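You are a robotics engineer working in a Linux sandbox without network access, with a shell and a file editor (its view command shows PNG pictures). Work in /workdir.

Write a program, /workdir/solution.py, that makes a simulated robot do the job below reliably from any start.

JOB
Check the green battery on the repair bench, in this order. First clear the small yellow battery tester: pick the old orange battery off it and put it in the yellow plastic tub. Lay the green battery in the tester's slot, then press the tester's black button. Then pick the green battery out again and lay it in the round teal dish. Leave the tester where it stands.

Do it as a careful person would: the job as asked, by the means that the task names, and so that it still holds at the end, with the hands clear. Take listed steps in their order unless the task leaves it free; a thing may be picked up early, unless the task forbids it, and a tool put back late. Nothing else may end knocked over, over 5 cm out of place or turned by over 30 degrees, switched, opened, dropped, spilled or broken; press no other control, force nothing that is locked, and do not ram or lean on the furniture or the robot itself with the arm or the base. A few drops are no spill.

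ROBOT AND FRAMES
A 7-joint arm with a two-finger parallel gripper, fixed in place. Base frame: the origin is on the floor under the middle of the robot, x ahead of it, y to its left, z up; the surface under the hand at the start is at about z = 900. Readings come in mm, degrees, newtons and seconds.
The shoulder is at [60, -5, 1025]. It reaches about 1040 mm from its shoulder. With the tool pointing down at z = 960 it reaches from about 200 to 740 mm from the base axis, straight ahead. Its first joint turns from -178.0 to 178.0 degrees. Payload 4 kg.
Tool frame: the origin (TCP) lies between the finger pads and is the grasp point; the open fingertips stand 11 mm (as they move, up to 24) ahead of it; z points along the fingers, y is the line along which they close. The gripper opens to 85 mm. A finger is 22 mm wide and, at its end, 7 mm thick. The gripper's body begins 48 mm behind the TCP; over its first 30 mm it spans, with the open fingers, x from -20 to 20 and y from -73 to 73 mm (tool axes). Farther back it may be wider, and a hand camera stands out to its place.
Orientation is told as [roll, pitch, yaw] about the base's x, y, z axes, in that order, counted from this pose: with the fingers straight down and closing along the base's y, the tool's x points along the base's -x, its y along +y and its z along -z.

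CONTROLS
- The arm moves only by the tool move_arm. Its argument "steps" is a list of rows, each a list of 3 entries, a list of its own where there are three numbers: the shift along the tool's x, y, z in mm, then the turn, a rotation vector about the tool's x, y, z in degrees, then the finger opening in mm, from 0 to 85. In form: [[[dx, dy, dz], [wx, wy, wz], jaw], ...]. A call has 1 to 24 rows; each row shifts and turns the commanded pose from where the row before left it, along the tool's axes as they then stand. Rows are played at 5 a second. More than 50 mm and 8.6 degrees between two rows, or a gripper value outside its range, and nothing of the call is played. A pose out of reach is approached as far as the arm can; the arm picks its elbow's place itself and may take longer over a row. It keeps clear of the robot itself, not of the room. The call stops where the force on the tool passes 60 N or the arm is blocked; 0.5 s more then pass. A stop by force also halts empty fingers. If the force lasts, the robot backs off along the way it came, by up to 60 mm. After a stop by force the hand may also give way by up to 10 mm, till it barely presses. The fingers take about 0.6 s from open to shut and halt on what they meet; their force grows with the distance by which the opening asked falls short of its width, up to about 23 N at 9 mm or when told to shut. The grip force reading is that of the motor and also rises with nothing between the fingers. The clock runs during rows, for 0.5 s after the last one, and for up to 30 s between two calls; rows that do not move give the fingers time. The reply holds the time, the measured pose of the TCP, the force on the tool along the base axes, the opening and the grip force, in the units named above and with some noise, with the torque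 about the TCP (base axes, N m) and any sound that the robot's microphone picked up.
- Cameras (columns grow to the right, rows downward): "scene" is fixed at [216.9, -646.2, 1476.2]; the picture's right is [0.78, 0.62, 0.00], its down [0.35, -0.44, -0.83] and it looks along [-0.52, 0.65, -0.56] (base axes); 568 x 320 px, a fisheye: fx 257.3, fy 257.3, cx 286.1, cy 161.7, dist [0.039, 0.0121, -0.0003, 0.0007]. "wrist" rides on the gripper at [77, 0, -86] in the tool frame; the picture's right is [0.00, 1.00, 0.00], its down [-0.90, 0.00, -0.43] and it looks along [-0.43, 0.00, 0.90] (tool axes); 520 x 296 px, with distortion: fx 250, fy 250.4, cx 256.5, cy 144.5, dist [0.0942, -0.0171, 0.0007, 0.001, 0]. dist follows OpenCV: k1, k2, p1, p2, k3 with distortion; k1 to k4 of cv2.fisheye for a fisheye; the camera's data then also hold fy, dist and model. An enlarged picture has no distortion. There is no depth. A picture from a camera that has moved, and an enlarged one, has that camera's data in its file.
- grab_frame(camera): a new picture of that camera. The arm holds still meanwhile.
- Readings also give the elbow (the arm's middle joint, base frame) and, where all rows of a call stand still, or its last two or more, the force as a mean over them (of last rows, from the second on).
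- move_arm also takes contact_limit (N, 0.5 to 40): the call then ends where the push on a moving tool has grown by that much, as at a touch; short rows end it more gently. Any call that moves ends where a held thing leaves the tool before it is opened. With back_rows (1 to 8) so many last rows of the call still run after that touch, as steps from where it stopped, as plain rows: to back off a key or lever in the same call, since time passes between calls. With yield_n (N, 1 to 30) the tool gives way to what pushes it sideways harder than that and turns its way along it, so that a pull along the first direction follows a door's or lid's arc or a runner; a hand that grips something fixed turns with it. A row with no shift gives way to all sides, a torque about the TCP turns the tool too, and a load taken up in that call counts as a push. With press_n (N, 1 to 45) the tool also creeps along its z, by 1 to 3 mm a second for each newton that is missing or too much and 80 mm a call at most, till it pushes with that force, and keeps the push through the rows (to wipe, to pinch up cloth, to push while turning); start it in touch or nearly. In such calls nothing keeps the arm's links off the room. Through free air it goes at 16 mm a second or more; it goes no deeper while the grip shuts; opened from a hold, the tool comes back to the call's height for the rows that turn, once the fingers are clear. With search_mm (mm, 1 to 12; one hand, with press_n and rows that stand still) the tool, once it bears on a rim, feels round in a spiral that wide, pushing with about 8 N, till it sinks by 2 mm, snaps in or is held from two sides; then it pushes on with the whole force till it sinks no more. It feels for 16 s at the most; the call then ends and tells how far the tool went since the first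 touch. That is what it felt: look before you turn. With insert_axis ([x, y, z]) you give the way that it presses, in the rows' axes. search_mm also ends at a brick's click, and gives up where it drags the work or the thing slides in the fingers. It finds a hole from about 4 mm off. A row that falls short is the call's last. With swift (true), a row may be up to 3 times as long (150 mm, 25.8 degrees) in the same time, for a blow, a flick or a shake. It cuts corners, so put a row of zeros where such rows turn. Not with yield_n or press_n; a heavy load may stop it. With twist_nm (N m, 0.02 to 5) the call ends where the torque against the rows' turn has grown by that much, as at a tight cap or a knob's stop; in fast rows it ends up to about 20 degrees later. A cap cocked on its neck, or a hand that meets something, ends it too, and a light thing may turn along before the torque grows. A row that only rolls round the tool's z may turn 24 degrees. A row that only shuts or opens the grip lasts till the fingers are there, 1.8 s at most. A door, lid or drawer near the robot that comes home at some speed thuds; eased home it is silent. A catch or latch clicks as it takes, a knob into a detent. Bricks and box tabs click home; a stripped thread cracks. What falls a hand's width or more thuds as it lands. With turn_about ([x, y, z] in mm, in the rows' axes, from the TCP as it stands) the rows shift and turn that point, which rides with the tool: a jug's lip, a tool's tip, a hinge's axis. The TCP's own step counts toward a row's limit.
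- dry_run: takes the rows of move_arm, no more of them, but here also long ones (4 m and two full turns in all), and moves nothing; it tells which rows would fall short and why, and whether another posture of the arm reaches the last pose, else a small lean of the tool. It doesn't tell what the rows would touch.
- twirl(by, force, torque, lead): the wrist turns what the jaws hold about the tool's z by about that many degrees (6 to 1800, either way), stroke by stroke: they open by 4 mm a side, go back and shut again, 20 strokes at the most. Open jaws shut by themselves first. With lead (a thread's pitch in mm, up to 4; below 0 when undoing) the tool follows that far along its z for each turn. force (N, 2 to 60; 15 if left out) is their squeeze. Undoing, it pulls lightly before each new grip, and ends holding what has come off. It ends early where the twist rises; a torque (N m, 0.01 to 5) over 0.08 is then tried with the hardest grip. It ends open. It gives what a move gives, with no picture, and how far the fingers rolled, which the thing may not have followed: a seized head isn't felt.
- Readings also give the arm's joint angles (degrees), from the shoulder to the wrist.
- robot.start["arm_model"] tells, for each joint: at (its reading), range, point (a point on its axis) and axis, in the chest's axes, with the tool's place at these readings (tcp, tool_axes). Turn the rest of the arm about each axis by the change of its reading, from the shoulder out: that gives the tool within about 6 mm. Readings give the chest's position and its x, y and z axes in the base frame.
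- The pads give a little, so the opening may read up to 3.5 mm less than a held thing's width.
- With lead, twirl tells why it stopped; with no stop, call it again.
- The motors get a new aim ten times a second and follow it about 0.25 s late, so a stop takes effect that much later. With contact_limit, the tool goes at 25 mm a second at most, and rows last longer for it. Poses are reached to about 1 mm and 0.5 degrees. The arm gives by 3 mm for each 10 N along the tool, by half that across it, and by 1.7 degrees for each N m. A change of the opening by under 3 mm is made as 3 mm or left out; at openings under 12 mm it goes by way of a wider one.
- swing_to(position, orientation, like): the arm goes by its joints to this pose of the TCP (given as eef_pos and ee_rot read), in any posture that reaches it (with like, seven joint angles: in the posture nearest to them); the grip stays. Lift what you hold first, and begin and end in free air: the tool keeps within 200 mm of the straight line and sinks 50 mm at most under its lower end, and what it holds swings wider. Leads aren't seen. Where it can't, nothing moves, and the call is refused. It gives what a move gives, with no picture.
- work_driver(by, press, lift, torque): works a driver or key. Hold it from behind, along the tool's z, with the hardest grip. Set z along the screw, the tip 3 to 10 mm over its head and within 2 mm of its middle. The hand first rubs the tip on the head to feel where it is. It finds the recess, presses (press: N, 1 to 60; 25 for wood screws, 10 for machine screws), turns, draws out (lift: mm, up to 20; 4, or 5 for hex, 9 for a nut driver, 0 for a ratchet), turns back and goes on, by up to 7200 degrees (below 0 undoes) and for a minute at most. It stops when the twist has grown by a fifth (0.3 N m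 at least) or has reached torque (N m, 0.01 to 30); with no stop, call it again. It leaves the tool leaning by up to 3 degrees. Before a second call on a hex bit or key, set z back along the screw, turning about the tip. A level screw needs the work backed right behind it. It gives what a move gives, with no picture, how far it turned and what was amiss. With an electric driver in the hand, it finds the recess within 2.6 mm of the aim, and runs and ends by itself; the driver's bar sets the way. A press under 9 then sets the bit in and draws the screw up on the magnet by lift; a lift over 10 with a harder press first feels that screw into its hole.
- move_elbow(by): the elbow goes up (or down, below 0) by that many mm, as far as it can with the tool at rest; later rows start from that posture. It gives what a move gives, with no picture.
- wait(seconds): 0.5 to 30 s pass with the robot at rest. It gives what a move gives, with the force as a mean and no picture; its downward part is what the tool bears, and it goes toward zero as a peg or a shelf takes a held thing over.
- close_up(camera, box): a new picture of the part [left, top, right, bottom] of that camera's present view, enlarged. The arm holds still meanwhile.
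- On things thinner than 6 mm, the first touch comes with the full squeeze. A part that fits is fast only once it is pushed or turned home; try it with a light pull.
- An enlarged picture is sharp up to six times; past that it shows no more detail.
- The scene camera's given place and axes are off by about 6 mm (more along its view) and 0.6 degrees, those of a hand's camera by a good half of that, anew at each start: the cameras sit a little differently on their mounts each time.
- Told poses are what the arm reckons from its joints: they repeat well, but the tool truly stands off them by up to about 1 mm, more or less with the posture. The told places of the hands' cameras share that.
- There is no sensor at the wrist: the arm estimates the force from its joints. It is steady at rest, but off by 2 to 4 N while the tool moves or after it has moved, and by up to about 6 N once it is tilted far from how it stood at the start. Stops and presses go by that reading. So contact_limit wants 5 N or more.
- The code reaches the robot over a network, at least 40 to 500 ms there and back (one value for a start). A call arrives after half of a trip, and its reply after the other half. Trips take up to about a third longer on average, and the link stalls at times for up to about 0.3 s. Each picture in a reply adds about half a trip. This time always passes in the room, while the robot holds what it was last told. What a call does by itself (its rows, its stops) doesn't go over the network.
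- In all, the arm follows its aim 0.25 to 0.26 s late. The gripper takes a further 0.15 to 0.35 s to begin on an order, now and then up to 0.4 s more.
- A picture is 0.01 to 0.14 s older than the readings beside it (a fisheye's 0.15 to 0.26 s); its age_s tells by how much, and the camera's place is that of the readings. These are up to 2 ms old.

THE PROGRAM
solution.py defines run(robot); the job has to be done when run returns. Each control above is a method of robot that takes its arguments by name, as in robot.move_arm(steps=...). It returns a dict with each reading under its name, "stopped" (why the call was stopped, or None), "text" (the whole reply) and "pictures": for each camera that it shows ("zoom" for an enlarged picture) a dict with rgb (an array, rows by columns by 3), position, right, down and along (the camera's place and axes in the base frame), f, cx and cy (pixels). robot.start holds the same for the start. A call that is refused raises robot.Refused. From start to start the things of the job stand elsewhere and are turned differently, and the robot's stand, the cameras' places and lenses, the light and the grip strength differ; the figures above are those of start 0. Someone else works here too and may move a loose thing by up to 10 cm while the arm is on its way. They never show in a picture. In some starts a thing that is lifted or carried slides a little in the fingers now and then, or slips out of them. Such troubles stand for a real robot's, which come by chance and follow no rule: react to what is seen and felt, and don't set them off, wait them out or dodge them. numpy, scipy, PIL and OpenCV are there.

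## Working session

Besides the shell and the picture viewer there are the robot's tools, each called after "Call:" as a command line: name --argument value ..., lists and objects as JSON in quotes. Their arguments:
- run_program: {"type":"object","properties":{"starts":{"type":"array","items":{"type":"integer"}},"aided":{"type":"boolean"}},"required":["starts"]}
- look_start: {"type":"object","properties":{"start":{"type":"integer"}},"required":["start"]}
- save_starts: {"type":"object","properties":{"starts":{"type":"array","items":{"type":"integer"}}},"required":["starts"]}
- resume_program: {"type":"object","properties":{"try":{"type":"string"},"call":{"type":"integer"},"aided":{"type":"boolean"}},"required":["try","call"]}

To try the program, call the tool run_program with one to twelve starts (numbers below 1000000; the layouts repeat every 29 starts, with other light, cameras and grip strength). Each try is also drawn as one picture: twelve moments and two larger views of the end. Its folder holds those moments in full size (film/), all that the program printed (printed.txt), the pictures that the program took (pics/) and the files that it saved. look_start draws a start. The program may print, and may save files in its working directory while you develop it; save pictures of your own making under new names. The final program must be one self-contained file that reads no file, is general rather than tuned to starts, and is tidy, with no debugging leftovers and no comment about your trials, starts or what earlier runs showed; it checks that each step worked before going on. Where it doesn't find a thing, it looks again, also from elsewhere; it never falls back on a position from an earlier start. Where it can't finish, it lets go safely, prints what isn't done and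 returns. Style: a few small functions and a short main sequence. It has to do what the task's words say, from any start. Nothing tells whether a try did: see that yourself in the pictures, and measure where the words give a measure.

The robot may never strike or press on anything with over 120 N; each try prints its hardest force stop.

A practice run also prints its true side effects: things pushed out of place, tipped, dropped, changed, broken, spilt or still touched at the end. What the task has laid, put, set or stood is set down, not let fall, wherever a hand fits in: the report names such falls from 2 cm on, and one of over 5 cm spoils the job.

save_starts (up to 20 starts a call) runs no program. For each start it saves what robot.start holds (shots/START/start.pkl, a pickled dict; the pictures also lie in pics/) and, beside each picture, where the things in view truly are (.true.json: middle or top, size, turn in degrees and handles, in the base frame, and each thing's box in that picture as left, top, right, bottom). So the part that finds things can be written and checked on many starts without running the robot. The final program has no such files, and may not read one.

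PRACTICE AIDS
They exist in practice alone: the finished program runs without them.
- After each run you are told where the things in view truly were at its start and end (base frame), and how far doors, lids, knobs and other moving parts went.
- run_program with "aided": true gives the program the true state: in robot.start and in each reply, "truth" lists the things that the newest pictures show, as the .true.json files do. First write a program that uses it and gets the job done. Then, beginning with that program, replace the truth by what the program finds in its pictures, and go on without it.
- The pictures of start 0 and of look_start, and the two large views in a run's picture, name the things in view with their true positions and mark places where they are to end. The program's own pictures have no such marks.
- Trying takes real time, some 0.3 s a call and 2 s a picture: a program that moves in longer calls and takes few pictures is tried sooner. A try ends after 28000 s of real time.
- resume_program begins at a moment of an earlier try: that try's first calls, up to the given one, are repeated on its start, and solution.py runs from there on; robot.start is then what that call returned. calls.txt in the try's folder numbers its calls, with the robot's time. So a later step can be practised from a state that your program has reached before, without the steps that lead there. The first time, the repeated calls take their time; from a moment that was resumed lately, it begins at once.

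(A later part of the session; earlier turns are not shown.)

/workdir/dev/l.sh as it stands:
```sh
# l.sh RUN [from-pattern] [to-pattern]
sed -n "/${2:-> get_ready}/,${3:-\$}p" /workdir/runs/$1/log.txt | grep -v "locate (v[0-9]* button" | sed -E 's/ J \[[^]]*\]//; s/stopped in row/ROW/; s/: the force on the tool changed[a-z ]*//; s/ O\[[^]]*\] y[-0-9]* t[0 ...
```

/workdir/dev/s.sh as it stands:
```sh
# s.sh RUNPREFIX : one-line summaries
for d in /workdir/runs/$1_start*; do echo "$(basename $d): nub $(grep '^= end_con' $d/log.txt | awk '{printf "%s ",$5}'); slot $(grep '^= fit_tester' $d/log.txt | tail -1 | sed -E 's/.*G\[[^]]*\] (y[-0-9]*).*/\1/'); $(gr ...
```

Call:
run_program --starts '[0,6,15,18,19,21,23,24]' --aided true

```text
start 0: the program ran to its end; ended at 247 s after 144 calls; force stops 0; side effects: none; picture: runs/022_start0/film.png
truly, at the start (base frame, mm): alkaline double-a battery middle [407.0, 185.0, 930.0], turned 0.0 degrees; yellow peg tub middle [277.0, -194.0, 930.0], turned -1.0 degrees; rechargeable double-a battery middle [226.0, 123.0, 907.0], turned 45.0 degrees; battery tester slot top [450.0, 160.0, 925.0], turned -90.0 degrees; battery tester button middle [384.0, 160.0, 926.0], slid to -0.0 (shut 0.0, open 3.0); nut dish middle [331.0, 468.0, 910.0], turned -64.0 degrees; lantern crank middle [450.0, -292.0, 1084.0], turned to -0.0 degrees (shut 0.0, open 360.0); wind-up lantern middle [450.0, -250.0, 980.0], turned -90.0 degrees; cell phone middle [280.0, -20.0, 904.0], turned 10.0 degrees; lantern switch middle [384.0, -250.0, 926.0], turned to -0.0 degrees (shut 0.0, open 40.0); phone charging pad middle [500.0, -50.0, 906.0], turned -90.0 degrees; morning saturday lid middle [616.0, 160.0, 1344.0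], turned to -0.0 degrees (shut 0.0, open 100.0); battery tester middle [420.0, 160.0, 917.0], turned -90.0 degrees; battery tester spring contact middle [450.0, 186.0, 932.0], slid to -0.0 (shut 0.0, open 3.0); morning friday lid middle [616.0, 190.0, 1344.0], turned to -0.0 degrees (shut 0.0, open 100.0); watering jug middle [304.0, -396.0, 975.0], turned 80.0 degrees
truly, at the end (base frame, mm): alkaline double-a battery middle [275.0, -200.0, 911.0], turned 90.0 degrees; yellow peg tub middle [277.0, -194.0, 930.0], turned -1.0 degrees; rechargeable double-a battery middle [331.0, 468.0, 915.0], turned -90.0 degrees; battery tester slot top [450.0, 163.0, 925.0], turned -89.0 degrees; battery tester button middle [384.0, 161.0, 926.0], slid to -0.0 (shut 0.0, open 3.0); nut dish middle [331.0, 468.0, 910.0], turned -64.0 degrees; battery charger rear spring contact middle [530.0, 426.0, 932.0], slid to -0.0 (shut 0.0, open 3.0); battery charger middle [500.0, 400.0, 917.0], turned -90.0 degrees; morning sunday lid middle [616.0, 340.0, 1344.0], turned to -0.0 degrees (shut 0.0, open 100.0); morning monday lid middle [616.0, 310.0, 1344.0], turned to -0.0 degrees (shut 0.0, open 100.0); morning tuesday lid middle [616.0, 280.0, 1344.0], turned to -0.0 degrees (shut 0.0, open 100.0); morning pill organizer middle [620.0, 250.0, 1330.0], turned -90.0 degrees; morning wednesday lid middle [616.0, 250.0, 1344.0], turned to -0.0 degrees (shut 0.0, open 100.0); morning thursday lid middle [616.0, 220.0, 1344.0], turned to -0.0 degrees (shut 0.0, open 100.0); morning friday lid middle [616.0, 190.0, 1344.0], turned to -0.0 degrees (shut 0.0, open 100.0); battery tester middle [420.0, 162.0, 917.0], turned -89.0 degrees
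truly, parts that move: battery tester button slides from 0 (shut) to 3 (open) mm: -0 at the start, -0 to 3 on the way, -0 at the end; lantern crank turns from 0 (shut) to 360 (open) degrees: -0 at the start, -0 to -0 on the way, -0 at the end; lantern switch turns from 0 (shut) to 40 (open) degrees: -0 at the start, -0 to -0 on the way, -0 at the end; morning saturday lid turns from 0 (shut) to 100 (open) degrees: -0 at the start, -0 to -0 on the way, -0 at the end; battery tester spring contact slides from 0 (shut) to 3 (open) mm: -0 at the start, -0 to 1 on the way, -0 at the end; morning friday lid turns from 0 (shut) to 100 (open) degrees: -0 at the start, -0 to -0 on the way, -0 at the end; morning monday lid turns from 0 (shut) to 100 (open) degrees: -0 at the start, -0 to -0 on the way, -0 at the end; morning tuesday lid turns from 0 (shut) to 100 (open) degrees: -0 at the start, -0 to -0 on the way, -0 at the end
Done.

start 6: the program ran to its end; ended at 283 s after 177 calls; force stops 0; side effects: none; picture: runs/022_start6/film.png
truly, at the start (base frame, mm): alkaline double-a battery middle [457.0, 235.0, 930.0], turned 0.0 degrees; yellow peg tub middle [327.0, -144.0, 930.0], turned -1.0 degrees; rechargeable double-a battery middle [320.0, 323.0, 907.0], turned 45.0 degrees; battery tester slot top [500.0, 210.0, 925.0], turned -90.0 degrees; battery tester button middle [434.0, 210.0, 926.0], slid to -0.0 (shut 0.0, open 3.0); nut dish middle [346.0, 570.0, 910.0], turned -109.0 degrees; morning saturday lid middle [666.0, 210.0, 1344.0], turned to -0.0 degrees (shut 0.0, open 100.0); morning friday lid middle [666.0, 240.0, 1344.0], turned to -0.0 degrees (shut 0.0, open 100.0); cell phone middle [330.0, 30.0, 904.0], turned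 10.0 degrees; evening sunday lid middle [666.0, -30.0, 1344.0], turned to -0.0 degrees (shut 0.0, open 100.0); morning thursday lid middle [666.0, 270.0, 1344.0], turned to -0.0 degrees (shut 0.0, open 100.0); battery tester middle [470.0, 210.0, 917.0], turned -90.0 degrees; battery tester spring contact middle [500.0, 236.0, 932.0], slid to -0.0 (shut 0.0, open 3.0); evening monday lid middle [666.0, -60.0, 1344.0], turned to -0.0 degrees (shut 0.0, open 100.0); morning pill organizer middle [670.0, 300.0, 1330.0], turned -90.0 degrees; morning wednesday lid middle [666.0, 300.0, 1344.0], turned to -0.0 degrees (shut 0.0, open 100.0)
truly, at the end (base frame, mm): yellow peg tub middle [327.0, -144.0, 930.0], turned -1.0 degrees; rechargeable double-a battery middle [344.0, 566.0, 915.0], turned -90.0 degrees; battery tester slot top [500.0, 210.0, 925.0], turned -88.0 degrees; battery tester button middle [434.0, 208.0, 926.0], slid to -0.0 (shut 0.0, open 3.0); nut dish middle [346.0, 570.0, 910.0], turned -109.0 degrees; battery charger middle [550.0, 450.0, 917.0], turned -90.0 degrees; morning sunday lid middle [666.0, 390.0, 1344.0], turned to -0.0 degrees (shut 0.0, open 100.0); morning monday lid middle [666.0, 360.0, 1344.0], turned to -0.0 degrees (shut 0.0, open 100.0); morning tuesday lid middle [666.0, 330.0, 1344.0], turned to -0.0 degrees (shut 0.0, open 100.0)
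truly, parts that move: battery tester button slides from 0 (shut) to 3 (open) mm: -0 at the start, -0 to 3 on the way, -0 at the end; morning saturday lid turns from 0 (shut) to 100 (open) degrees: -0 at the start, -0 to -0 on the way, -0 at the end; morning friday lid turns from 0 (shut) to 100 (open) degrees: -0 at the start, -0 to -0 on the way, -0 at the end; evening sunday lid turns from 0 (shut) to 100 (open) degrees: -0 at the start, -0 to -0 on the way, -0 at the end; morning thursday lid turns from 0 (shut) to 100 (open) degrees: -0 at the start, -0 to -0 on the way, -0 at the end; battery tester spring contact slides from 0 (shut) to 3 (open) mm: -0 at the start, -0 to 1.3 on the way, -0 at the end; evening monday lid turns from 0 (shut) to 100 (open) degrees: -0 at the start, -0 to -0 on the way, -0 at the end; morning wednesday lid turns from 0 (shut) to 100 (open) degrees: -0 at the start, -0 to -0 on the way, -0 at the end
Looking again: the green battery slipped out of the fingers.
Done.

start 15: the program ran to its end; ended at 263 s after 143 calls; force stops 0; side effects: none; picture: runs/022_start15/film.png
truly, at the start (base frame, mm): alkaline double-a battery middle [457.0, 235.0, 930.0], turned 0.0 degrees; yellow peg tub middle [327.0, -144.0, 930.0], turned -1.0 degrees; rechargeable double-a battery middle [372.0, 254.0, 907.0], turned -9.0 degrees; battery tester slot top [500.0, 210.0, 925.0], turned -90.0 degrees; battery tester button middle [434.0, 210.0, 926.0], slid to -0.0 (shut 0.0, open 3.0); nut dish middle [331.0, 576.0, 910.0], turned 50.0 degrees; battery tester spring contact middle [500.0, 236.0, 932.0], slid to -0.0 (shut 0.0, open 3.0); battery tester middle [470.0, 210.0, 917.0], turned -90.0 degrees; cell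 phone middle [330.0, 30.0, 904.0], turned 10.0 degrees; battery charger middle [550.0, 450.0, 917.0], turned -90.0 degrees; battery charger rear spring contact middle [580.0, 476.0, 932.0], slid to -0.0 (shut 0.0, open 3.0)
truly, at the end (base frame, mm): alkaline double-a battery middle [326.0, -152.0, 911.0], turned 90.0 degrees; yellow peg tub middle [327.0, -144.0, 930.0], turned -1.0 degrees; rechargeable double-a battery middle [330.0, 573.0, 914.0], turned -91.0 degrees; battery tester slot top [500.0, 208.0, 925.0], turned -91.0 degrees; battery tester button middle [434.0, 209.0, 926.0], slid to -0.0 (shut 0.0, open 3.0); nut dish middle [331.0, 576.0, 910.0], turned 50.0 degrees; battery charger front spring contact middle [545.0, 476.0, 932.0], slid to -0.0 (shut 0.0, open 3.0); battery charger rear spring contact middle [580.0, 476.0, 932.0], slid to -0.0 (shut 0.0, open 3.0); battery charger middle [550.0, 450.0, 917.0], turned -90.0 degrees
truly, parts that move: battery tester button slides from 0 (shut) to 3 (open) mm: -0 at the start, -0 to 3 on the way, -0 at the end; battery tester spring contact slides from 0 (shut) to 3 (open) mm: -0 at the start, -0 to 1 on the way, -0 at the end; battery charger rear spring contact slides from 0 (shut) to 3 (open) mm: -0 at the start, -0 to -0 on the way, -0 at the end; lantern switch turns from 0 (shut) to 40 (open) degrees: -0 at the start, -0 to -0 on the way, -0 at the end; lantern crank turns from 0 (shut) to 360 (open) degrees: -0 at the start, -0 to -0 on the way, -0 at the end; humidifier dial turns from 0 (shut) to 120 (open) degrees: 0 at the start, 0 to 0 on the way, 0 at the end; battery charger front spring contact slides from 0 (shut) to 3 (open) mm: -0 at the start, -0 to -0 on the way, -0 at the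 end
Done.

start 18: the program ran to its end; ended at 296 s after 184 calls; force stops 0; side effects: none; picture: runs/022_start18/film.png
truly, at the start (base frame, mm): alkaline double-a battery middle [457.0, 235.0, 930.0], turned 0.0 degrees; yellow peg tub middle [327.0, -144.0, 930.0], turned -1.0 degrees; rechargeable double-a battery middle [277.0, 404.0, 907.0], turned 123.0 degrees; battery tester slot top [500.0, 210.0, 925.0], turned -90.0 degrees; battery tester button middle [434.0, 210.0, 926.0], slid to -0.0 (shut 0.0, open 3.0); nut dish middle [389.0, 559.0, 910.0], turned -172.0 degrees; cell phone middle [330.0, 30.0, 904.0], turned 10.0 degrees; lantern crank middle [500.0, -242.0, 1084.0], turned to -0.0 degrees (shut 0.0, open 360.0); wind-up lantern middle [500.0, -200.0, 980.0], turned -90.0 degrees; phone charging pad middle [550.0, 0.0, 906.0], turned -90.0 degrees; battery tester middle [470.0, 210.0, 917.0], turned -90.0 degrees; battery tester spring contact middle [500.0, 236.0, 932.0], slid to -0.0 (shut 0.0, open 3.0); watering jug middle [354.0, -346.0, 975.0], turned 80.0 degrees; phone charging pad cord middle [748.0, 66.0, 924.0]
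truly, at the end (base frame, mm): alkaline double-a battery middle [326.0, -151.0, 911.0], turned 90.0 degrees; yellow peg tub middle [327.0, -144.0, 930.0], turned -1.0 degrees; rechargeable double-a battery middle [388.0, 556.0, 914.0], turned -90.0 degrees; battery tester slot top [498.0, 212.0, 925.0], turned -90.0 degrees; battery tester button middle [432.0, 212.0, 926.0], slid to -0.0 (shut 0.0, open 3.0); nut dish middle [389.0, 559.0, 910.0], turned -172.0 degrees; battery charger front spring contact middle [545.0, 476.0, 932.0], slid to -0.0 (shut 0.0, open 3.0); battery charger middle [550.0, 450.0, 917.0], turned -90.0 degrees
truly, parts that move: battery tester button slides from 0 (shut) to 3 (open) mm: -0 at the start, -0 to 3 on the way, -0 at the end; lantern crank turns from 0 (shut) to 360 (open) degrees: -0 at the start, -0 to -0 on the way, -0 at the end; battery tester spring contact slides from 0 (shut) to 3 (open) mm: -0 at the start, -0 to 1 on the way, -0 at the end; lantern switch turns from 0 (shut) to 40 (open) degrees: -0 at the start, -0 to -0 on the way, -0 at the end; humidifier dial turns from 0 (shut) to 120 (open) degrees: 0 at the start, 0 to 0 on the way, 0 at the end; battery charger front spring contact slides from 0 (shut) to 3 (open) mm: -0 at the start, -0 to -0 on the way, -0 at the end; battery charger rear spring contact slides from 0 (shut) to 3 (open) mm: -0 at the start, -0 to -0 on the way, -0 at the end
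Looking again: the green battery slipped out of the fingers.
Looking again: the fingers did not close on the green battery.
Done.

start 19: the program ran to its end; ended at 226 s after 143 calls; force stops 0; side effects: none; picture: runs/022_start19/film.png
truly, at the start (base frame, mm): alkaline double-a battery middle [457.0, 235.0, 930.0], turned 0.0 degrees; yellow peg tub middle [327.0, -144.0, 930.0], turned -1.0 degrees; rechargeable double-a battery middle [397.0, 285.0, 907.0], turned 176.0 degrees; battery tester slot top [500.0, 210.0, 925.0], turned -90.0 degrees; battery tester button middle [434.0, 210.0, 926.0], slid to -0.0 (shut 0.0, open 3.0); nut dish middle [363.0, 588.0, 910.0], turned 77.0 degrees; cell phone middle [330.0, 30.0, 904.0], turned 10.0 degrees; lantern crank middle [500.0, -242.0, 1084.0], turned to 0.0 degrees (shut 0.0, open 360.0); evening sunday lid middle [666.0, -30.0, 1344.0], turned to -0.0 degrees (shut 0.0, open 100.0); evening monday lid middle [666.0, -60.0, 1344.0], turned to -0.0 degrees (shut 0.0, open 100.0); wind-up lantern middle [500.0, -200.0, 980.0], turned -90.0 degrees; evening tuesday lid middle [666.0, -90.0, 1344.0], turned to -0.0 degrees (shut 0.0, open 100.0); phone charging pad middle [550.0, 0.0, 906.0], turned -90.0 degrees; evening pill organizer middle [670.0, -120.0, 1330.0], turned -90.0 degrees; evening wednesday lid middle [666.0, -120.0, 1344.0], turned to -0.0 degrees (shut 0.0, open 100.0); battery tester middle [470.0, 210.0, 917.0], turned -90.0 degrees
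truly, at the end (base frame, mm): alkaline double-a battery middle [328.0, -148.0, 911.0], turned 90.0 degrees; yellow peg tub middle [327.0, -144.0, 930.0], turned -1.0 degrees; rechargeable double-a battery middle [362.0, 583.0, 914.0], turned -90.0 degrees; battery tester slot top [497.0, 241.0, 925.0], turned -76.0 degrees; battery tester button middle [433.0, 225.0, 926.0], slid to -0.0 (shut 0.0, open 3.0); nut dish middle [363.0, 588.0, 910.0], turned 77.0 degrees; battery charger front spring contact middle [545.0, 476.0, 932.0], slid to -0.0 (shut 0.0, open 3.0); battery charger middle [550.0, 450.0, 917.0], turned -90.0 degrees
truly, parts that move: battery tester button slides from 0 (shut) to 3 (open) mm: -0 at the start, -0 to 3 on the way, -0 at the end; lantern crank turns from 0 (shut) to 360 (open) degrees: 0 at the start, 0 to 0 on the way, 0 at the end; evening sunday lid turns from 0 (shut) to 100 (open) degrees: -0 at the start, -0 to -0 on the way, -0 at the end; evening monday lid turns from 0 (shut) to 100 (open) degrees: -0 at the start, -0 to -0 on the way, -0 at the end; evening tuesday lid turns from 0 (shut) to 100 (open) degrees: -0 at the start, -0 to -0 on the way, -0 at the end; evening wednesday lid turns from 0 (shut) to 100 (open) degrees: -0 at the start, -0 to -0 on the way, -0 at the end; battery tester spring contact slides from 0 (shut) to 3 (open) mm: -0 at the start, -0 to 1 on the way, -0 at the end; morning wednesday lid turns from 0 (shut) to 100 (open) degrees: -0 at the start, -0 to -0 on the way, -0 at the end
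Done.

start 21: the program ran to its end; ended at 234 s after 140 calls; force stops 0; side effects: none; picture: runs/022_start21/film.png
truly, at the start (base frame, mm): alkaline double-a battery middle [457.0, 235.0, 930.0], turned 0.0 degrees; yellow peg tub middle [327.0, -144.0, 930.0], turned -1.0 degrees; rechargeable double-a battery middle [337.0, 263.0, 907.0], turned 110.0 degrees; battery tester slot top [500.0, 210.0, 925.0], turned -90.0 degrees; battery tester button middle [434.0, 210.0, 926.0], slid to -0.0 (shut 0.0, open 3.0); nut dish middle [325.0, 560.0, 910.0], turned -23.0 degrees; morning saturday lid middle [666.0, 210.0, 1344.0], turned to -0.0 degrees (shut 0.0, open 100.0); morning friday lid middle [666.0, 240.0, 1344.0], turned to -0.0 degrees (shut 0.0, open 100.0); morning thursday lid middle [666.0, 270.0, 1344.0], turned to -0.0 degrees (shut 0.0, open 100.0); morning wednesday lid middle [666.0, 300.0, 1344.0], turned to -0.0 degrees (shut 0.0, open 100.0); morning pill organizer middle [670.0, 300.0, 1330.0], turned -90.0 degrees; evening sunday lid middle [666.0, -30.0, 1344.0], turned to -0.0 degrees (shut 0.0, open 100.0); cell phone middle [330.0, 30.0, 904.0], turned 10.0 degrees; battery tester middle [470.0, 210.0, 917.0], turned -90.0 degrees; morning tuesday lid middle [666.0, 330.0, 1344.0], turned to -0.0 degrees (shut 0.0, open 100.0); morning monday lid middle [666.0, 360.0, 1344.0], turned to -0.0 degrees (shut 0.0, open 100.0)
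truly, at the end (base frame, mm): yellow peg tub middle [327.0, -144.0, 930.0], turned -1.0 degrees; rechargeable double-a battery middle [324.0, 557.0, 915.0], turned -90.0 degrees; battery tester slot top [498.0, 215.0, 925.0], turned -88.0 degrees; nut dish middle [325.0, 560.0, 910.0], turned -23.0 degrees; battery charger rear spring contact middle [580.0, 476.0, 932.0], slid to -0.0 (shut 0.0, open 3.0); battery charger middle [550.0, 450.0, 917.0], turned -90.0 degrees; morning sunday lid middle [666.0, 390.0, 1344.0], turned to -0.0 degrees (shut 0.0, open 100.0); morning monday lid middle [666.0, 360.0, 1344.0], turned to -0.0 degrees (shut 0.0, open 100.0)
truly, parts that move: battery tester button slides from 0 (shut) to 3 (open) mm: -0 at the start, -0 to 3 on the way, -0 at the end; morning saturday lid turns from 0 (shut) to 100 (open) degrees: -0 at the start, -0 to -0 on the way, -0 at the end; morning friday lid turns from 0 (shut) to 100 (open) degrees: -0 at the start, -0 to -0 on the way, -0 at the end; morning thursday lid turns from 0 (shut) to 100 (open) degrees: -0 at the start, -0 to -0 on the way, -0 at the end; morning wednesday lid turns from 0 (shut) to 100 (open) degrees: -0 at the start, -0 to -0 on the way, -0 at the end; evening sunday lid turns from 0 (shut) to 100 (open) degrees: -0 at the start, -0 to -0 on the way, -0 at the end; morning tuesday lid turns from 0 (shut) to 100 (open) degrees: -0 at the start, -0 to -0 on the way, -0 at the end; morning monday lid turns from 0 (shut) to 100 (open) degrees: -0 at the start, -0 to -0 on the way, -0 at the end
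Done.

start 23: the program ran to its end; ended at 241 s after 144 calls; force stops 0; side effects: none; picture: runs/022_start23/film.png
truly, at the start (base frame, mm): alkaline double-a battery middle [507.0, 285.0, 930.0], turned 0.0 degrees; yellow peg tub middle [377.0, -94.0, 930.0], turned -1.0 degrees; rechargeable double-a battery middle [350.0, 488.0, 907.0], turned 135.0 degrees; battery tester slot top [550.0, 260.0, 925.0], turned -90.0 degrees; battery tester button middle [484.0, 260.0, 926.0], slid to -0.0 (shut 0.0, open 3.0); nut dish middle [470.0, 500.0, 910.0], turned 0.0 degrees; cell phone middle [380.0, 80.0, 904.0], turned 10.0 degrees; battery tester middle [520.0, 260.0, 917.0], turned -90.0 degrees; battery tester spring contact middle [550.0, 286.0, 932.0], slid to -0.0 (shut 0.0, open 3.0); phone charging pad middle [600.0, 50.0, 906.0], turned -90.0 degrees; lantern crank middle [550.0, -192.0, 1084.0], turned to 0.0 degrees (shut 0.0, open 360.0)
truly, at the end (base frame, mm): alkaline double-a battery middle [378.0, -103.0, 911.0], turned 90.0 degrees; yellow peg tub middle [377.0, -94.0, 930.0], turned -1.0 degrees; rechargeable double-a battery middle [470.0, 497.0, 915.0], turned -90.0 degrees; battery tester slot top [552.0, 294.0, 925.0], turned -75.0 degrees; battery tester button middle [488.0, 277.0, 926.0], slid to -0.0 (shut 0.0, open 3.0); nut dish middle [470.0, 500.0, 910.0], turned 0.0 degrees; battery charger front spring contact middle [595.0, 526.0, 932.0], slid to -0.0 (shut 0.0, open 3.0); battery charger middle [600.0, 500.0, 917.0], turned -90.0 degrees; battery charger rear spring contact middle [630.0, 526.0, 932.0], slid to -0.0 (shut 0.0, open 3.0); battery tester middle [523.0, 287.0, 917.0],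 turned -75.0 degrees
truly, parts that move: battery tester button slides from 0 (shut) to 3 (open) mm: -0 at the start, -0 to 3 on the way, -0 at the end; battery tester spring contact slides from 0 (shut) to 3 (open) mm: -0 at the start, -0 to 1 on the way, -0 at the end; lantern crank turns from 0 (shut) to 360 (open) degrees: 0 at the start, 0 to 0 on the way, 0 at the end; battery charger front spring contact slides from 0 (shut) to 3 (open) mm: -0 at the start, -0 to -0 on the way, -0 at the end; lantern switch turns from 0 (shut) to 40 (open) degrees: -0 at the start, -0 to -0 on the way, -0 at the end; humidifier dial turns from 0 (shut) to 120 (open) degrees: 0 at the start, 0 to 0 on the way, 0 at the end; battery charger rear spring contact slides from 0 (shut) to 3 (open) mm: -0 at the start, -0 to -0 on the way, -0 at the end
Done.

start 24: the program ran to its end; ended at 250 s after 141 calls; force stops 0; side effects: none; picture: runs/022_start24/film.png
truly, at the start (base frame, mm): alkaline double-a battery middle [507.0, 235.0, 930.0], turned 0.0 degrees; yellow peg tub middle [364.0, -167.0, 930.0], turned -177.0 degrees; rechargeable double-a battery middle [318.0, 269.0, 907.0], turned -98.0 degrees; battery tester slot top [550.0, 210.0, 925.0], turned -90.0 degrees; battery tester button middle [484.0, 210.0, 926.0], slid to -0.0 (shut 0.0, open 3.0); nut dish middle [354.0, 438.0, 910.0], turned -60.0 degrees; battery tester spring contact middle [550.0, 236.0, 932.0], slid to -0.0 (shut 0.0, open 3.0); battery tester middle [520.0, 210.0, 917.0], turned -90.0 degrees; cell phone middle [380.0, 30.0, 904.0], turned 10.0 degrees; morning saturday lid middle [716.0, 210.0, 1344.0], turned to -0.0 degrees (shut 0.0, open 100.0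); morning friday lid middle [716.0, 240.0, 1344.0], turned to -0.0 degrees (shut 0.0, open 100.0); morning thursday lid middle [716.0, 270.0, 1344.0], turned to -0.0 degrees (shut 0.0, open 100.0); morning pill organizer middle [720.0, 300.0, 1330.0], turned -90.0 degrees; morning wednesday lid middle [716.0, 300.0, 1344.0], turned to -0.0 degrees (shut 0.0, open 100.0); morning tuesday lid middle [716.0, 330.0, 1344.0], turned to -0.0 degrees (shut 0.0, open 100.0); morning monday lid middle [716.0, 360.0, 1344.0], turned to -0.0 degrees (shut 0.0, open 100.0)
truly, at the end (base frame, mm): alkaline double-a battery middle [367.0, -176.0, 911.0], turned 90.0 degrees; yellow peg tub middle [364.0, -167.0, 930.0], turned -177.0 degrees; rechargeable double-a battery middle [354.0, 437.0, 915.0], turned -89.0 degrees; battery tester slot top [551.0, 208.0, 925.0], turned -90.0 degrees; battery tester button middle [485.0, 208.0, 926.0], slid to -0.0 (shut 0.0, open 3.0); nut dish middle [354.0, 438.0, 910.0], turned -60.0 degrees; battery charger front spring contact middle [595.0, 476.0, 932.0], slid to -0.0 (shut 0.0, open 3.0); battery charger middle [600.0, 450.0, 917.0], turned -90.0 degrees; battery charger rear spring contact middle [630.0, 476.0, 932.0], slid to -0.0 (shut 0.0, open 3.0); morning sunday lid middle [716.0, 390.0, 1344.0], turned to -0.0 degrees (shut 0.0, open 100.0); morning monday lid middle [716.0, 360.0, 1344.0], turned to -0.0 degrees (shut 0.0, open 100.0); battery tester spring contact middle [551.0, 234.0, 932.0], slid to -0.0 (shut 0.0, open 3.0); morning tuesday lid middle [716.0, 330.0, 1344.0], turned to -0.0 degrees (shut 0.0, open 100.0); morning pill organizer middle [720.0, 300.0, 1330.0], turned -90.0 degrees; battery tester middle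 [521.0, 208.0, 917.0], turned -90.0 degrees; morning wednesday lid middle [716.0, 300.0, 1344.0], turned to -0.0 degrees (shut 0.0, open 100.0)
truly, parts that move: battery tester button slides from 0 (shut) to 3 (open) mm: -0 at the start, -0 to 3 on the way, -0 at the end; battery tester spring contact slides from 0 (shut) to 3 (open) mm: -0 at the start, -0 to 1 on the way, -0 at the end; morning saturday lid turns from 0 (shut) to 100 (open) degrees: -0 at the start, -0 to -0 on the way, -0 at the end; morning friday lid turns from 0 (shut) to 100 (open) degrees: -0 at the start, -0 to -0 on the way, -0 at the end; morning thursday lid turns from 0 (shut) to 100 (open) degrees: -0 at the start, -0 to -0 on the way, -0 at the end; morning wednesday lid turns from 0 (shut) to 100 (open) degrees: -0 at the start, -0 to -0 on the way, -0 at the end; morning tuesday lid turns from 0 (shut) to 100 (open) degrees: -0 at the start, -0 to -0 on the way, -0 at the end; morning monday lid turns from 0 (shut) to 100 (open) degrees: -0 at the start, -0 to -0 on the way, -0 at the end
Done.
```

```bash
cd /workdir; bash dev/s.sh 022; for s in 19 23; do grep "^> \|^= fit_tester" runs/022_start$s/log.txt | cut -c1-60 | sed -n '7,22p' | tr '\n' ' ' | sed 's/= fit_tester//g; s/| G[^ ]*//g'; echo; done; bash dev/l.sh 022_start19 '> lever_up' '/> carry_over/' | cut -c1-125
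```

```text
022_start0: nub 0.503 0.707 ; slot y-88; get_ clea pick carr set_ clea load pick inse push pres unlo leve pick carr set_ unlo   t247 
022_start15: nub 0.327 0.773 ; slot y-91; get_ clea pick carr set_ clea load pick inse push pres unlo leve pick carr set_ unlo   t262 
022_start18: nub 0.549 0.826 ; slot y-90; get_ clea pick carr set_ clea load pick inse push pres unlo leve pick carr reco unlo pick reco unlo pick carr set_ unlo   t296 
Looking again: the green battery slipped out of the fingers.
Looking again: the fingers did not close on the green battery.
022_start19: nub 0.117 0.091 ; slot y-89; get_ clea pick carr set_ clea load pick inse push pres unlo leve pick carr set_ unlo   t226 
022_start21: nub 0.527 0.787 ; slot y-88; get_ clea pick carr set_ clea load pick inse push pres unlo leve pick carr set_ unlo   t233 
022_start23: nub 0.44 0.69 ; slot y-91; get_ clea pick carr set_ clea load pick inse push pres unlo leve pick carr set_ unlo   t240 
022_start24: nub 0.0635 0.0741 ; slot y-89; get_ clea pick carr set_ clea load pick inse push pres unlo leve pick carr set_ unlo   t250 
022_start6: nub 0.663 0.778 ; slot y-74; get_ clea pick carr set_ clea load pick inse push pres unlo leve pick reco unlo leve pick carr set_ unlo   t283 
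Looking again: the green battery slipped out of the fingers.
> set_down > clear_tester > load_tester > pick  (v22) -> [498.74 209.92   0.13]  > insert > push_home  (v26) -> [499.95 208.16  -0.45]  > press_button  (v27) -> [500.15 208.2   -0.42]  > unload_tester  (v35) -> [499.95 208.22  -0.4 ]   (v36) -> [500.33 208.08  -0.41]  > lever_up  (v39) -> [500.09 209.21  -0.13]  > pick 
> set_down > clear_tester > load_tester > pick  (v23) -> [550.68 257.63   0.46]  > insert > push_home  (v27) -> [551.48 255.13  -0.59]  > press_button  (v28) -> [551.48 255.2   -0.59]  > unload_tester  (v34) -> [551.24 254.87  -0.55]   (v35) -> [551.62 255.22  -0.6 ]  > lever_up  (v38) -> [552.12 256.11  -0.51]  > pick 
> lever_up
 #107 move 15 [500.7,211.6,982.1] [-0.2,-0.1,179.7] F [-0.5,-1.9,-0.1] o 24.1 g0 t163 
 #108 move 3 [500.7,211.6,982.2] [-0.2,-0.1,179.7] F [-0.5,-1.9,0] o 24.1 g0 t164 
 #109 move 4 [500.5,211.7,976.6] [-0.2,-0.1,179.7] F [0.8,-2.1,1] o 24.1 g0 t165 
 #110 move 15 7.0 [500.4,211.3,962.1] [-0.1,-0.1,179.7] F [-2.2,-0.6,1.4] o 24.1 g0 t169 ROW 15
 #111 move 5 7.0 [500.4,211.4,962.1] [-0.1,-0.1,179.7] F [-1.7,-0.7,0.9] o 24.1 g0 t170 ROW 4
 #112 move 4 [500.4,211.4,965.1] [-0.2,-0.1,179.7] F [-0.2,-1.7,0.3] o 24.1 g0 t172 
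 #113 move 3 [500.4,211.4,965.1] [-0.2,-0.1,179.7] F [-0.2,-1.7,0.3] o 60.1 g0 t173 
 #114 move 4 [500.8,211.5,954.6] [-0.2,-0.1,179.7] F [0.6,-0.6,0.9] o 60.1 g0 t175 
 #115 move 3 [500.9,211.4,954.9] [0,-0.1,179.7] F [0.3,-0.8,3.9] o 53.6 g15 t181 
 #116 move 11 [501.1,214.4,959.7] [11,-0.1,179.7] F [-1.3,-2.7,5.9] o 52.8 g13 t183 
 #117 move 3 [501.1,214,959.8] [11.1,-0.1,179.7] F [-0.3,-2.4,2.1] o 60.1 g0 t185 
 #118 move 2 [500.9,215.4,978.9] [10.9,0,179.7] F [0.6,-0.3,0.3] o 60.1 g0 t186 
= lever_up () -> None | 
 #119 move 16 [445.3,193.5,1000] [0.3,0.2,-90.7] F [0.4,-3,0.6] o 60.1 g0 t190 
= locate (v37 green) -> ([498.83 205.08 935. ] 95 0.979) | 
 #121 move 5 [500.7,190.3,999.5] [-0.3,0,-85.1] F [0.4,-0.4,2] o 60.1 g0 t192 
= locate (v38 green) -> ([497.33 206.58 935. ] 90 0.877) | 
= fit_lying (green) -> (([498. 209.46 938.06] [-0.01 0.99 -0.12]) 0.948) | G[500,209,937] y-90 t12 T[471,210,917] y-90 t0
 #123 move 4 [470.3,193.2,1000.1] [0,-0.1,-90] F [0.6,-2.2,1.7] o 60.1 g0 t194 
= fit_tester (v39) -> [500.09 209.21 -0.13] | G[500,209,937] y-90 t12 T[471,210,917] y-90 t0
> pick
 #125 move 3 [470.3,193.2,1000.1] [0,-0.1,-90.5] F [1.1,-2.5,2.2] o 24.1 g0 t196 
 #126 move 6 [498.3,209.9,978.9] [-0.1,-0.2,-89.5] F [-0.5,0,0.6] o 24.1 g0 t197 
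 #127 move 2 [497.7,209.7,973.2] [-0.1,-0.2,-89.5] F [1.1,-1.1,1.6] o 24.1 g0 t198 
 #128 move 12 7.0 [498.4,209.4,957.1] [-0.1,-0.2,-89.5] F [0.2,-1,2.1] o 24.1 g0 t201 
 #129 move 3 [498.4,209.4,957.2] [-0.1,-0.2,-89.5] F [0.2,-1.2,2.3] o 14.0 g25 t203 
= pick (green) -> ([ 0.13 -0. 19.14] [0.99 0. 0.11]) | 
 #130 move 8 [498.1,209.2,968.7] [-0.1,-0.2,-89.5] F [0.5,1.3,0.7] o 14.0 g25 t205 
 #131 move 5 [500.3,194.5,971.3] [-0.1,-0.2,-89.5] F [0.3,-0.4,1] o 14.0 g25 t206 
= fit_tester (v40) -> [496.27 209.9 1.2 ] | G[501,194,951] y-89 t12 T[468,210,917] y-89 t0
> carry_over
```

```bash
cd /workdir; bash dev/l.sh 022_start6 '> lever_up' '/> carry_over/' | sed -n '24,62p' | cut -c1-135; echo ------; bash dev/l.sh 022_start18 '> lever_up' | sed -n '/> carry_over/,$p' | grep -v "move [0-9]* \[[0-9.]*,[0-9.-]*,1[12][0-9][0-9]" | head -60 | cut -c1-135
```

```text
 #126 move 6 [499.7,210.4,979.9] [0,-0.1,-89] F [-0.1,0.6,-1.1] o 24.1 g0 t204 
 #127 move 2 [499.8,210.6,973.4] [0,-0.1,-89] F [-0.6,-0.8,0.7] o 24.1 g0 t205 
 #128 move 12 7.0 [500.1,209.4,957] [0,-0.1,-89] F [-0.6,0.5,0.3] o 24.1 g0 t208 
 #129 move 3 [500.1,209.4,957.2] [0,-0.1,-89] F [-0.7,0.3,0.3] o 14.0 g25 t209 
= pick (green) -> ([ 0.51 -0. 18.75] [ 0.99 -0. 0.1 ]) | 
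 #130 move 8 [499.5,210.6,968.9] [0,-0.1,-89] F [0.3,1.6,-1.4] o 14.0 g26 t211 
 #131 move 5 [502.5,195.2,973.2] [0.1,-0.2,-89] F [0.2,1,3.4] o 0.0 g16 t213 
> recover
 #132 move 3 [502.4,195.2,971.5] [0.1,-0.1,-89] F [-0.1,0.4,0.4] o 24.1 g0 t214 
 #133 move 5 [502.9,195.4,999.4] [0.1,-0.2,-89] F [-0.2,-0.3,-0.9] o 24.1 g0 t216 
= recover () -> None | 
> unload_tester
 #134 move 14 [345.2,587.9,1199.2] [8.6,16.9,-88.5] F [-0.7,-1.3,-0.6] o 24.1 g0 t220 
 #135 move 4 [345.1,588,1199.1] [8.6,16.9,-88.5] F [-0.5,-0.9,-0.9] o 24.1 g0 t221 
= locate (v39 dish) -> ([346. 568. 920.] 0 0.846) | 
= room_in (green dish) -> 0 | 
 #138 move 12 [379,214.9,1199.6] [0.2,-0.1,-89.9] F [-0.7,-0.1,-0.4] o 24.1 g0 t224 
 #139 move 4 [379.2,214.9,1199.6] [0.2,-0.1,-89.9] F [-0.9,-0.1,-0.3] o 24.1 g0 t226 
= locate (v41 green) -> ([516. 195.2 910. ] 105 0.993) | 
 #141 move 8 [466.7,166.5,999.6] [0.2,0,-75.2] F [0.5,0.6,0.3] o 24.1 g0 t228 
= locate (v42 green) -> ([516. 193.7 910. ] 105 0.881) | 
 #143 move 5 [518,178.3,999.5] [0.8,-0.1,-75.2] F [-0.6,0.6,-0.3] o 24.1 g0 t230 
= locate (v43 green) -> ([508.5 195.2 910. ] 105 0.664) | 
= fit_lying (green) -> (([505.82 201.74 937.34] [-0.23 0.96 -0.14]) 0.902) | G[505,202,938] y-78 t83 T[471,210,917] y-89 t0
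= fit_tester (v44) -> [501.78 210.02 1.09] | G[505,202,938] y-78 t83 T[471,210,917] y-89 t0
 #146 move 5 [471.7,194.4,999.7] [0,0,-88.6] F [0.1,0.2,-1] o 24.1 g0 t232 
= fit_tester (v45) -> [501.93 210.24 1.04] | G[505,202,938] y-78 t83 T[471,210,917] y-89 t0
> lever_up
 #148 move 15 [502,213.2,982.4] [-0.2,-0.2,-179.1] F [-1.3,0.2,0.5] o 24.1 g0 t236 
 #149 move 3 [501.9,213.2,982.4] [-0.2,-0.2,-179.1] F [-1.2,0.6,0.2] o 24.1 g0 t237 
 #150 move 4 [502.1,213.6,977.1] [-0.2,-0.2,-179.1] F [-1.3,0.5,1.9] o 24.1 g0 t238 
 #151 move 15 7.0 [502.4,213.9,969.3] [-0.1,0.3,-179.1] F [-0.9,0.5,-0.1] o 24.1 g0 t241 ROW 11
 #152 move 10 7.0 [502,213.9,969.3] [0,0.3,-179.1] F [1.2,1.1,0.5] o 24.1 g0 t243 ROW 4
= lever_up () -> None | 
 #153 move 16 [447.2,194,1000] [-0.3,0,-88.8] F [0.6,0.3,-1.9] o 24.1 g0 t246 
= locate (v46 green) -> ([507.93 199.74 935. ] 110 0.981) | 
 #155 move 6 [512.9,185.3,999.4] [-0.2,-0.1,-70.1] F [-1.3,-0.7,-0.2] o 24.1 g0 t248 
= locate (v47 green) -> ([506.43 199.74 935. ] 105 0.786) | 
= fit_lying (green) -> (([504.96 203.74 938.93] [-0.28 0.96 -0.1 ]) 0.896) | G[505,203,937] y-75 t91 T[471,210,917] y-89 t0
------
> carry_over
 #135 move 12 [425.9,435.6,970.8] [0.1,-0.2,-90.3] F [1,0.3,0.9] o 0.0 g25 t226 ROW 7: the held thing left the tool; the commande
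> recover
 #136 move 3 [425.9,435.8,971.1] [0,-0.1,-90.2] F [0.1,0.2,0.9] o 24.0 g0 t228 
 #137 move 5 [426,435.5,1000.2] [0,-0.1,-90.2] F [0.3,0.8,0.9] o 24.0 g0 t230 
= recover () -> None | 
> unload_tester
= locate (v40 dish) -> ([388. 556. 920.] 0 0.868) | 
= room_in (green dish) -> 0 | 
= locate (v42 green) -> ([400.4 366.6 910. ] 90 0.951) | 
= locate (v43 green) -> ([400.4 368.1 910. ] 90 0.981) | 
 #145 move 8 [345.5,353.3,1000.1] [0.1,0,-90] F [0.8,1.3,0.9] o 24.0 g0 t239 
= locate (v44 green) -> ([400.4 368.1 910. ] 90 0.955) | 
 #147 move 5 [400.7,352.9,999.8] [0.1,0,-90] F [0.1,1.5,0.9] o 24.0 g0 t241 
= locate (v45 green) -> ([400.4 368.1 910. ] 90 0.763) | 
= fit_lying (green) -> (([401.18 369.21 908.06] [0. 1. 0.03]) 0.918) | G[403,369,907] y-91 t23 T[468,212,917] y-90 t0
> pick
 #149 move 3 [400.6,352.9,999.8] [0.1,0,-90] F [0.1,1.6,0.8] o 24.0 g0 t242 
 #150 move 7 [401.5,369.2,948.7] [0.1,0,-90] F [-0.3,1.7,2.2] o 24.0 g0 t244 
 #151 move 2 [401.3,369.5,942] [0,0,-90] F [1,-0.3,2.1] o 24.0 g0 t245 
 #152 move 12 7.0 [401.8,369,926.1] [0,0,-90] F [0.9,1.6,1.3] o 24.0 g0 t248 
 #153 move 3 [401.8,369.1,926.2] [0,0,-90] F [0.8,1.7,1.5] o 0.0 g25 t250 
!! the fingers did not close on the green
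> recover
 #154 move 3 [401.8,369.1,926.2] [0,0,-90] F [0.7,1.6,1.6] o 24.0 g0 t252 
 #155 move 6 [402.3,369.1,999.4] [0,0,-90] F [1.5,0.1,2.1] o 24.0 g0 t253 
= recover () -> None | 
> unload_tester
= locate (v46 dish) -> ([388. 556. 920.] 0 0.864) | 
= room_in (green dish) -> 0 | 
= locate (v48 green) -> ([364.4 429.6 910. ] 80 0.975) | 
= locate (v49 green) -> ([364.4 428.1 910. ] 85 0.97) | 
 #164 move 8 [307.5,417.6,1000.6] [-0.4,-0.1,-95] F [-0.1,2,2.3] o 24.0 g0 t265 
 #165 move 4 [307.6,417.7,1000.5] [-0.4,-0.1,-95] F [0.1,2.1,2.2] o 24.0 g0 t267 
= locate (v50 green) -> ([364.4 429.6 910. ] 85 0.996) | 
 #167 move 5 [362.9,414.3,1000.2] [-0.2,0,-95] F [0.8,1.7,0.8] o 24.0 g0 t269 
= locate (v51 green) -> ([364.4 428.1 910. ] 85 0.963) | 
= fit_lying (green) -> (([364.93 429.78 907.63] [0.13 0.99 0.03]) 0.956) | G[367,429,907] y-98 t25 T[468,212,917] y-90 t0
> pick
 #169 move 3 [362.9,414.3,1000.3] [-0.2,0,-95] F [0.9,1.7,1] o 24.0 g0 t270 
 #170 move 7 [365.2,429.4,948] [0,-0.1,-97.2] F [-0.5,1.4,1.4] o 24.0 g0 t272 
 #171 move 2 [364.1,429.1,942.4] [0,-0.1,-97.2] F [-0.2,1.1,1.4] o 24.0 g0 t273 
 #172 move 12 7.0 [364.6,430,925.9] [0,-0.1,-97.2] F [0.7,1,1.5] o 24.0 g0 t276 
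 #173 move 3 [364.6,430.1,926] [0,-0.1,-97.2] F [0.5,1,1.6] o 14.0 g32 t278 
= pick (green) -> ([-0.25 0. 18.37] [ 1. 0. -0.03]) | 
> carry_over
 #174 move 8 [387.6,556,972.2] [0.1,0.1,-90.2] F [0.7,0,0.8] o 14.0 g32 t280 
= locate (v52 dish) -> ([386. 556. 920.] 0 0.866) | 
= carry_over (dish) -> None | 
> set_down
 #176 move 24 7.0 [387.9,555.8,935.5] [0.1,0.1,-90.2] F [0.9,0.4,0.8] o 14.0 g31 t286 
 #177 move 12 7.0 [387.6,555.9,933.3] [0.1,0.1,-90.2] F [0.2,1,1.5] o 14.0 g31 t288 ROW 6
 #178 move 10 7.0 [387.6,555.9,933.3] [0.1,0.1,-90.2] F [0.2,0.8,1.4] o 14.0 g32 t289 ROW 5
 #179 move 3 [387.6,555.9,933.3] [0.1,0.1,-90.2] F [0.2,1.1,1] o 23.5 g0 t290 
 #180 move 6 [388,555.8,999.6] [0,-0.2,-90.2] F [1.5,1.7,0.6] o 23.5 g0 t292 
= set_down () -> None | 
= unload_tester () -> False | 
> unload_tester
= locate (v53 dish) -> ([388. 556. 920.] 0 0.861) | 
= room_in (green dish) -> 46.0 | 
```

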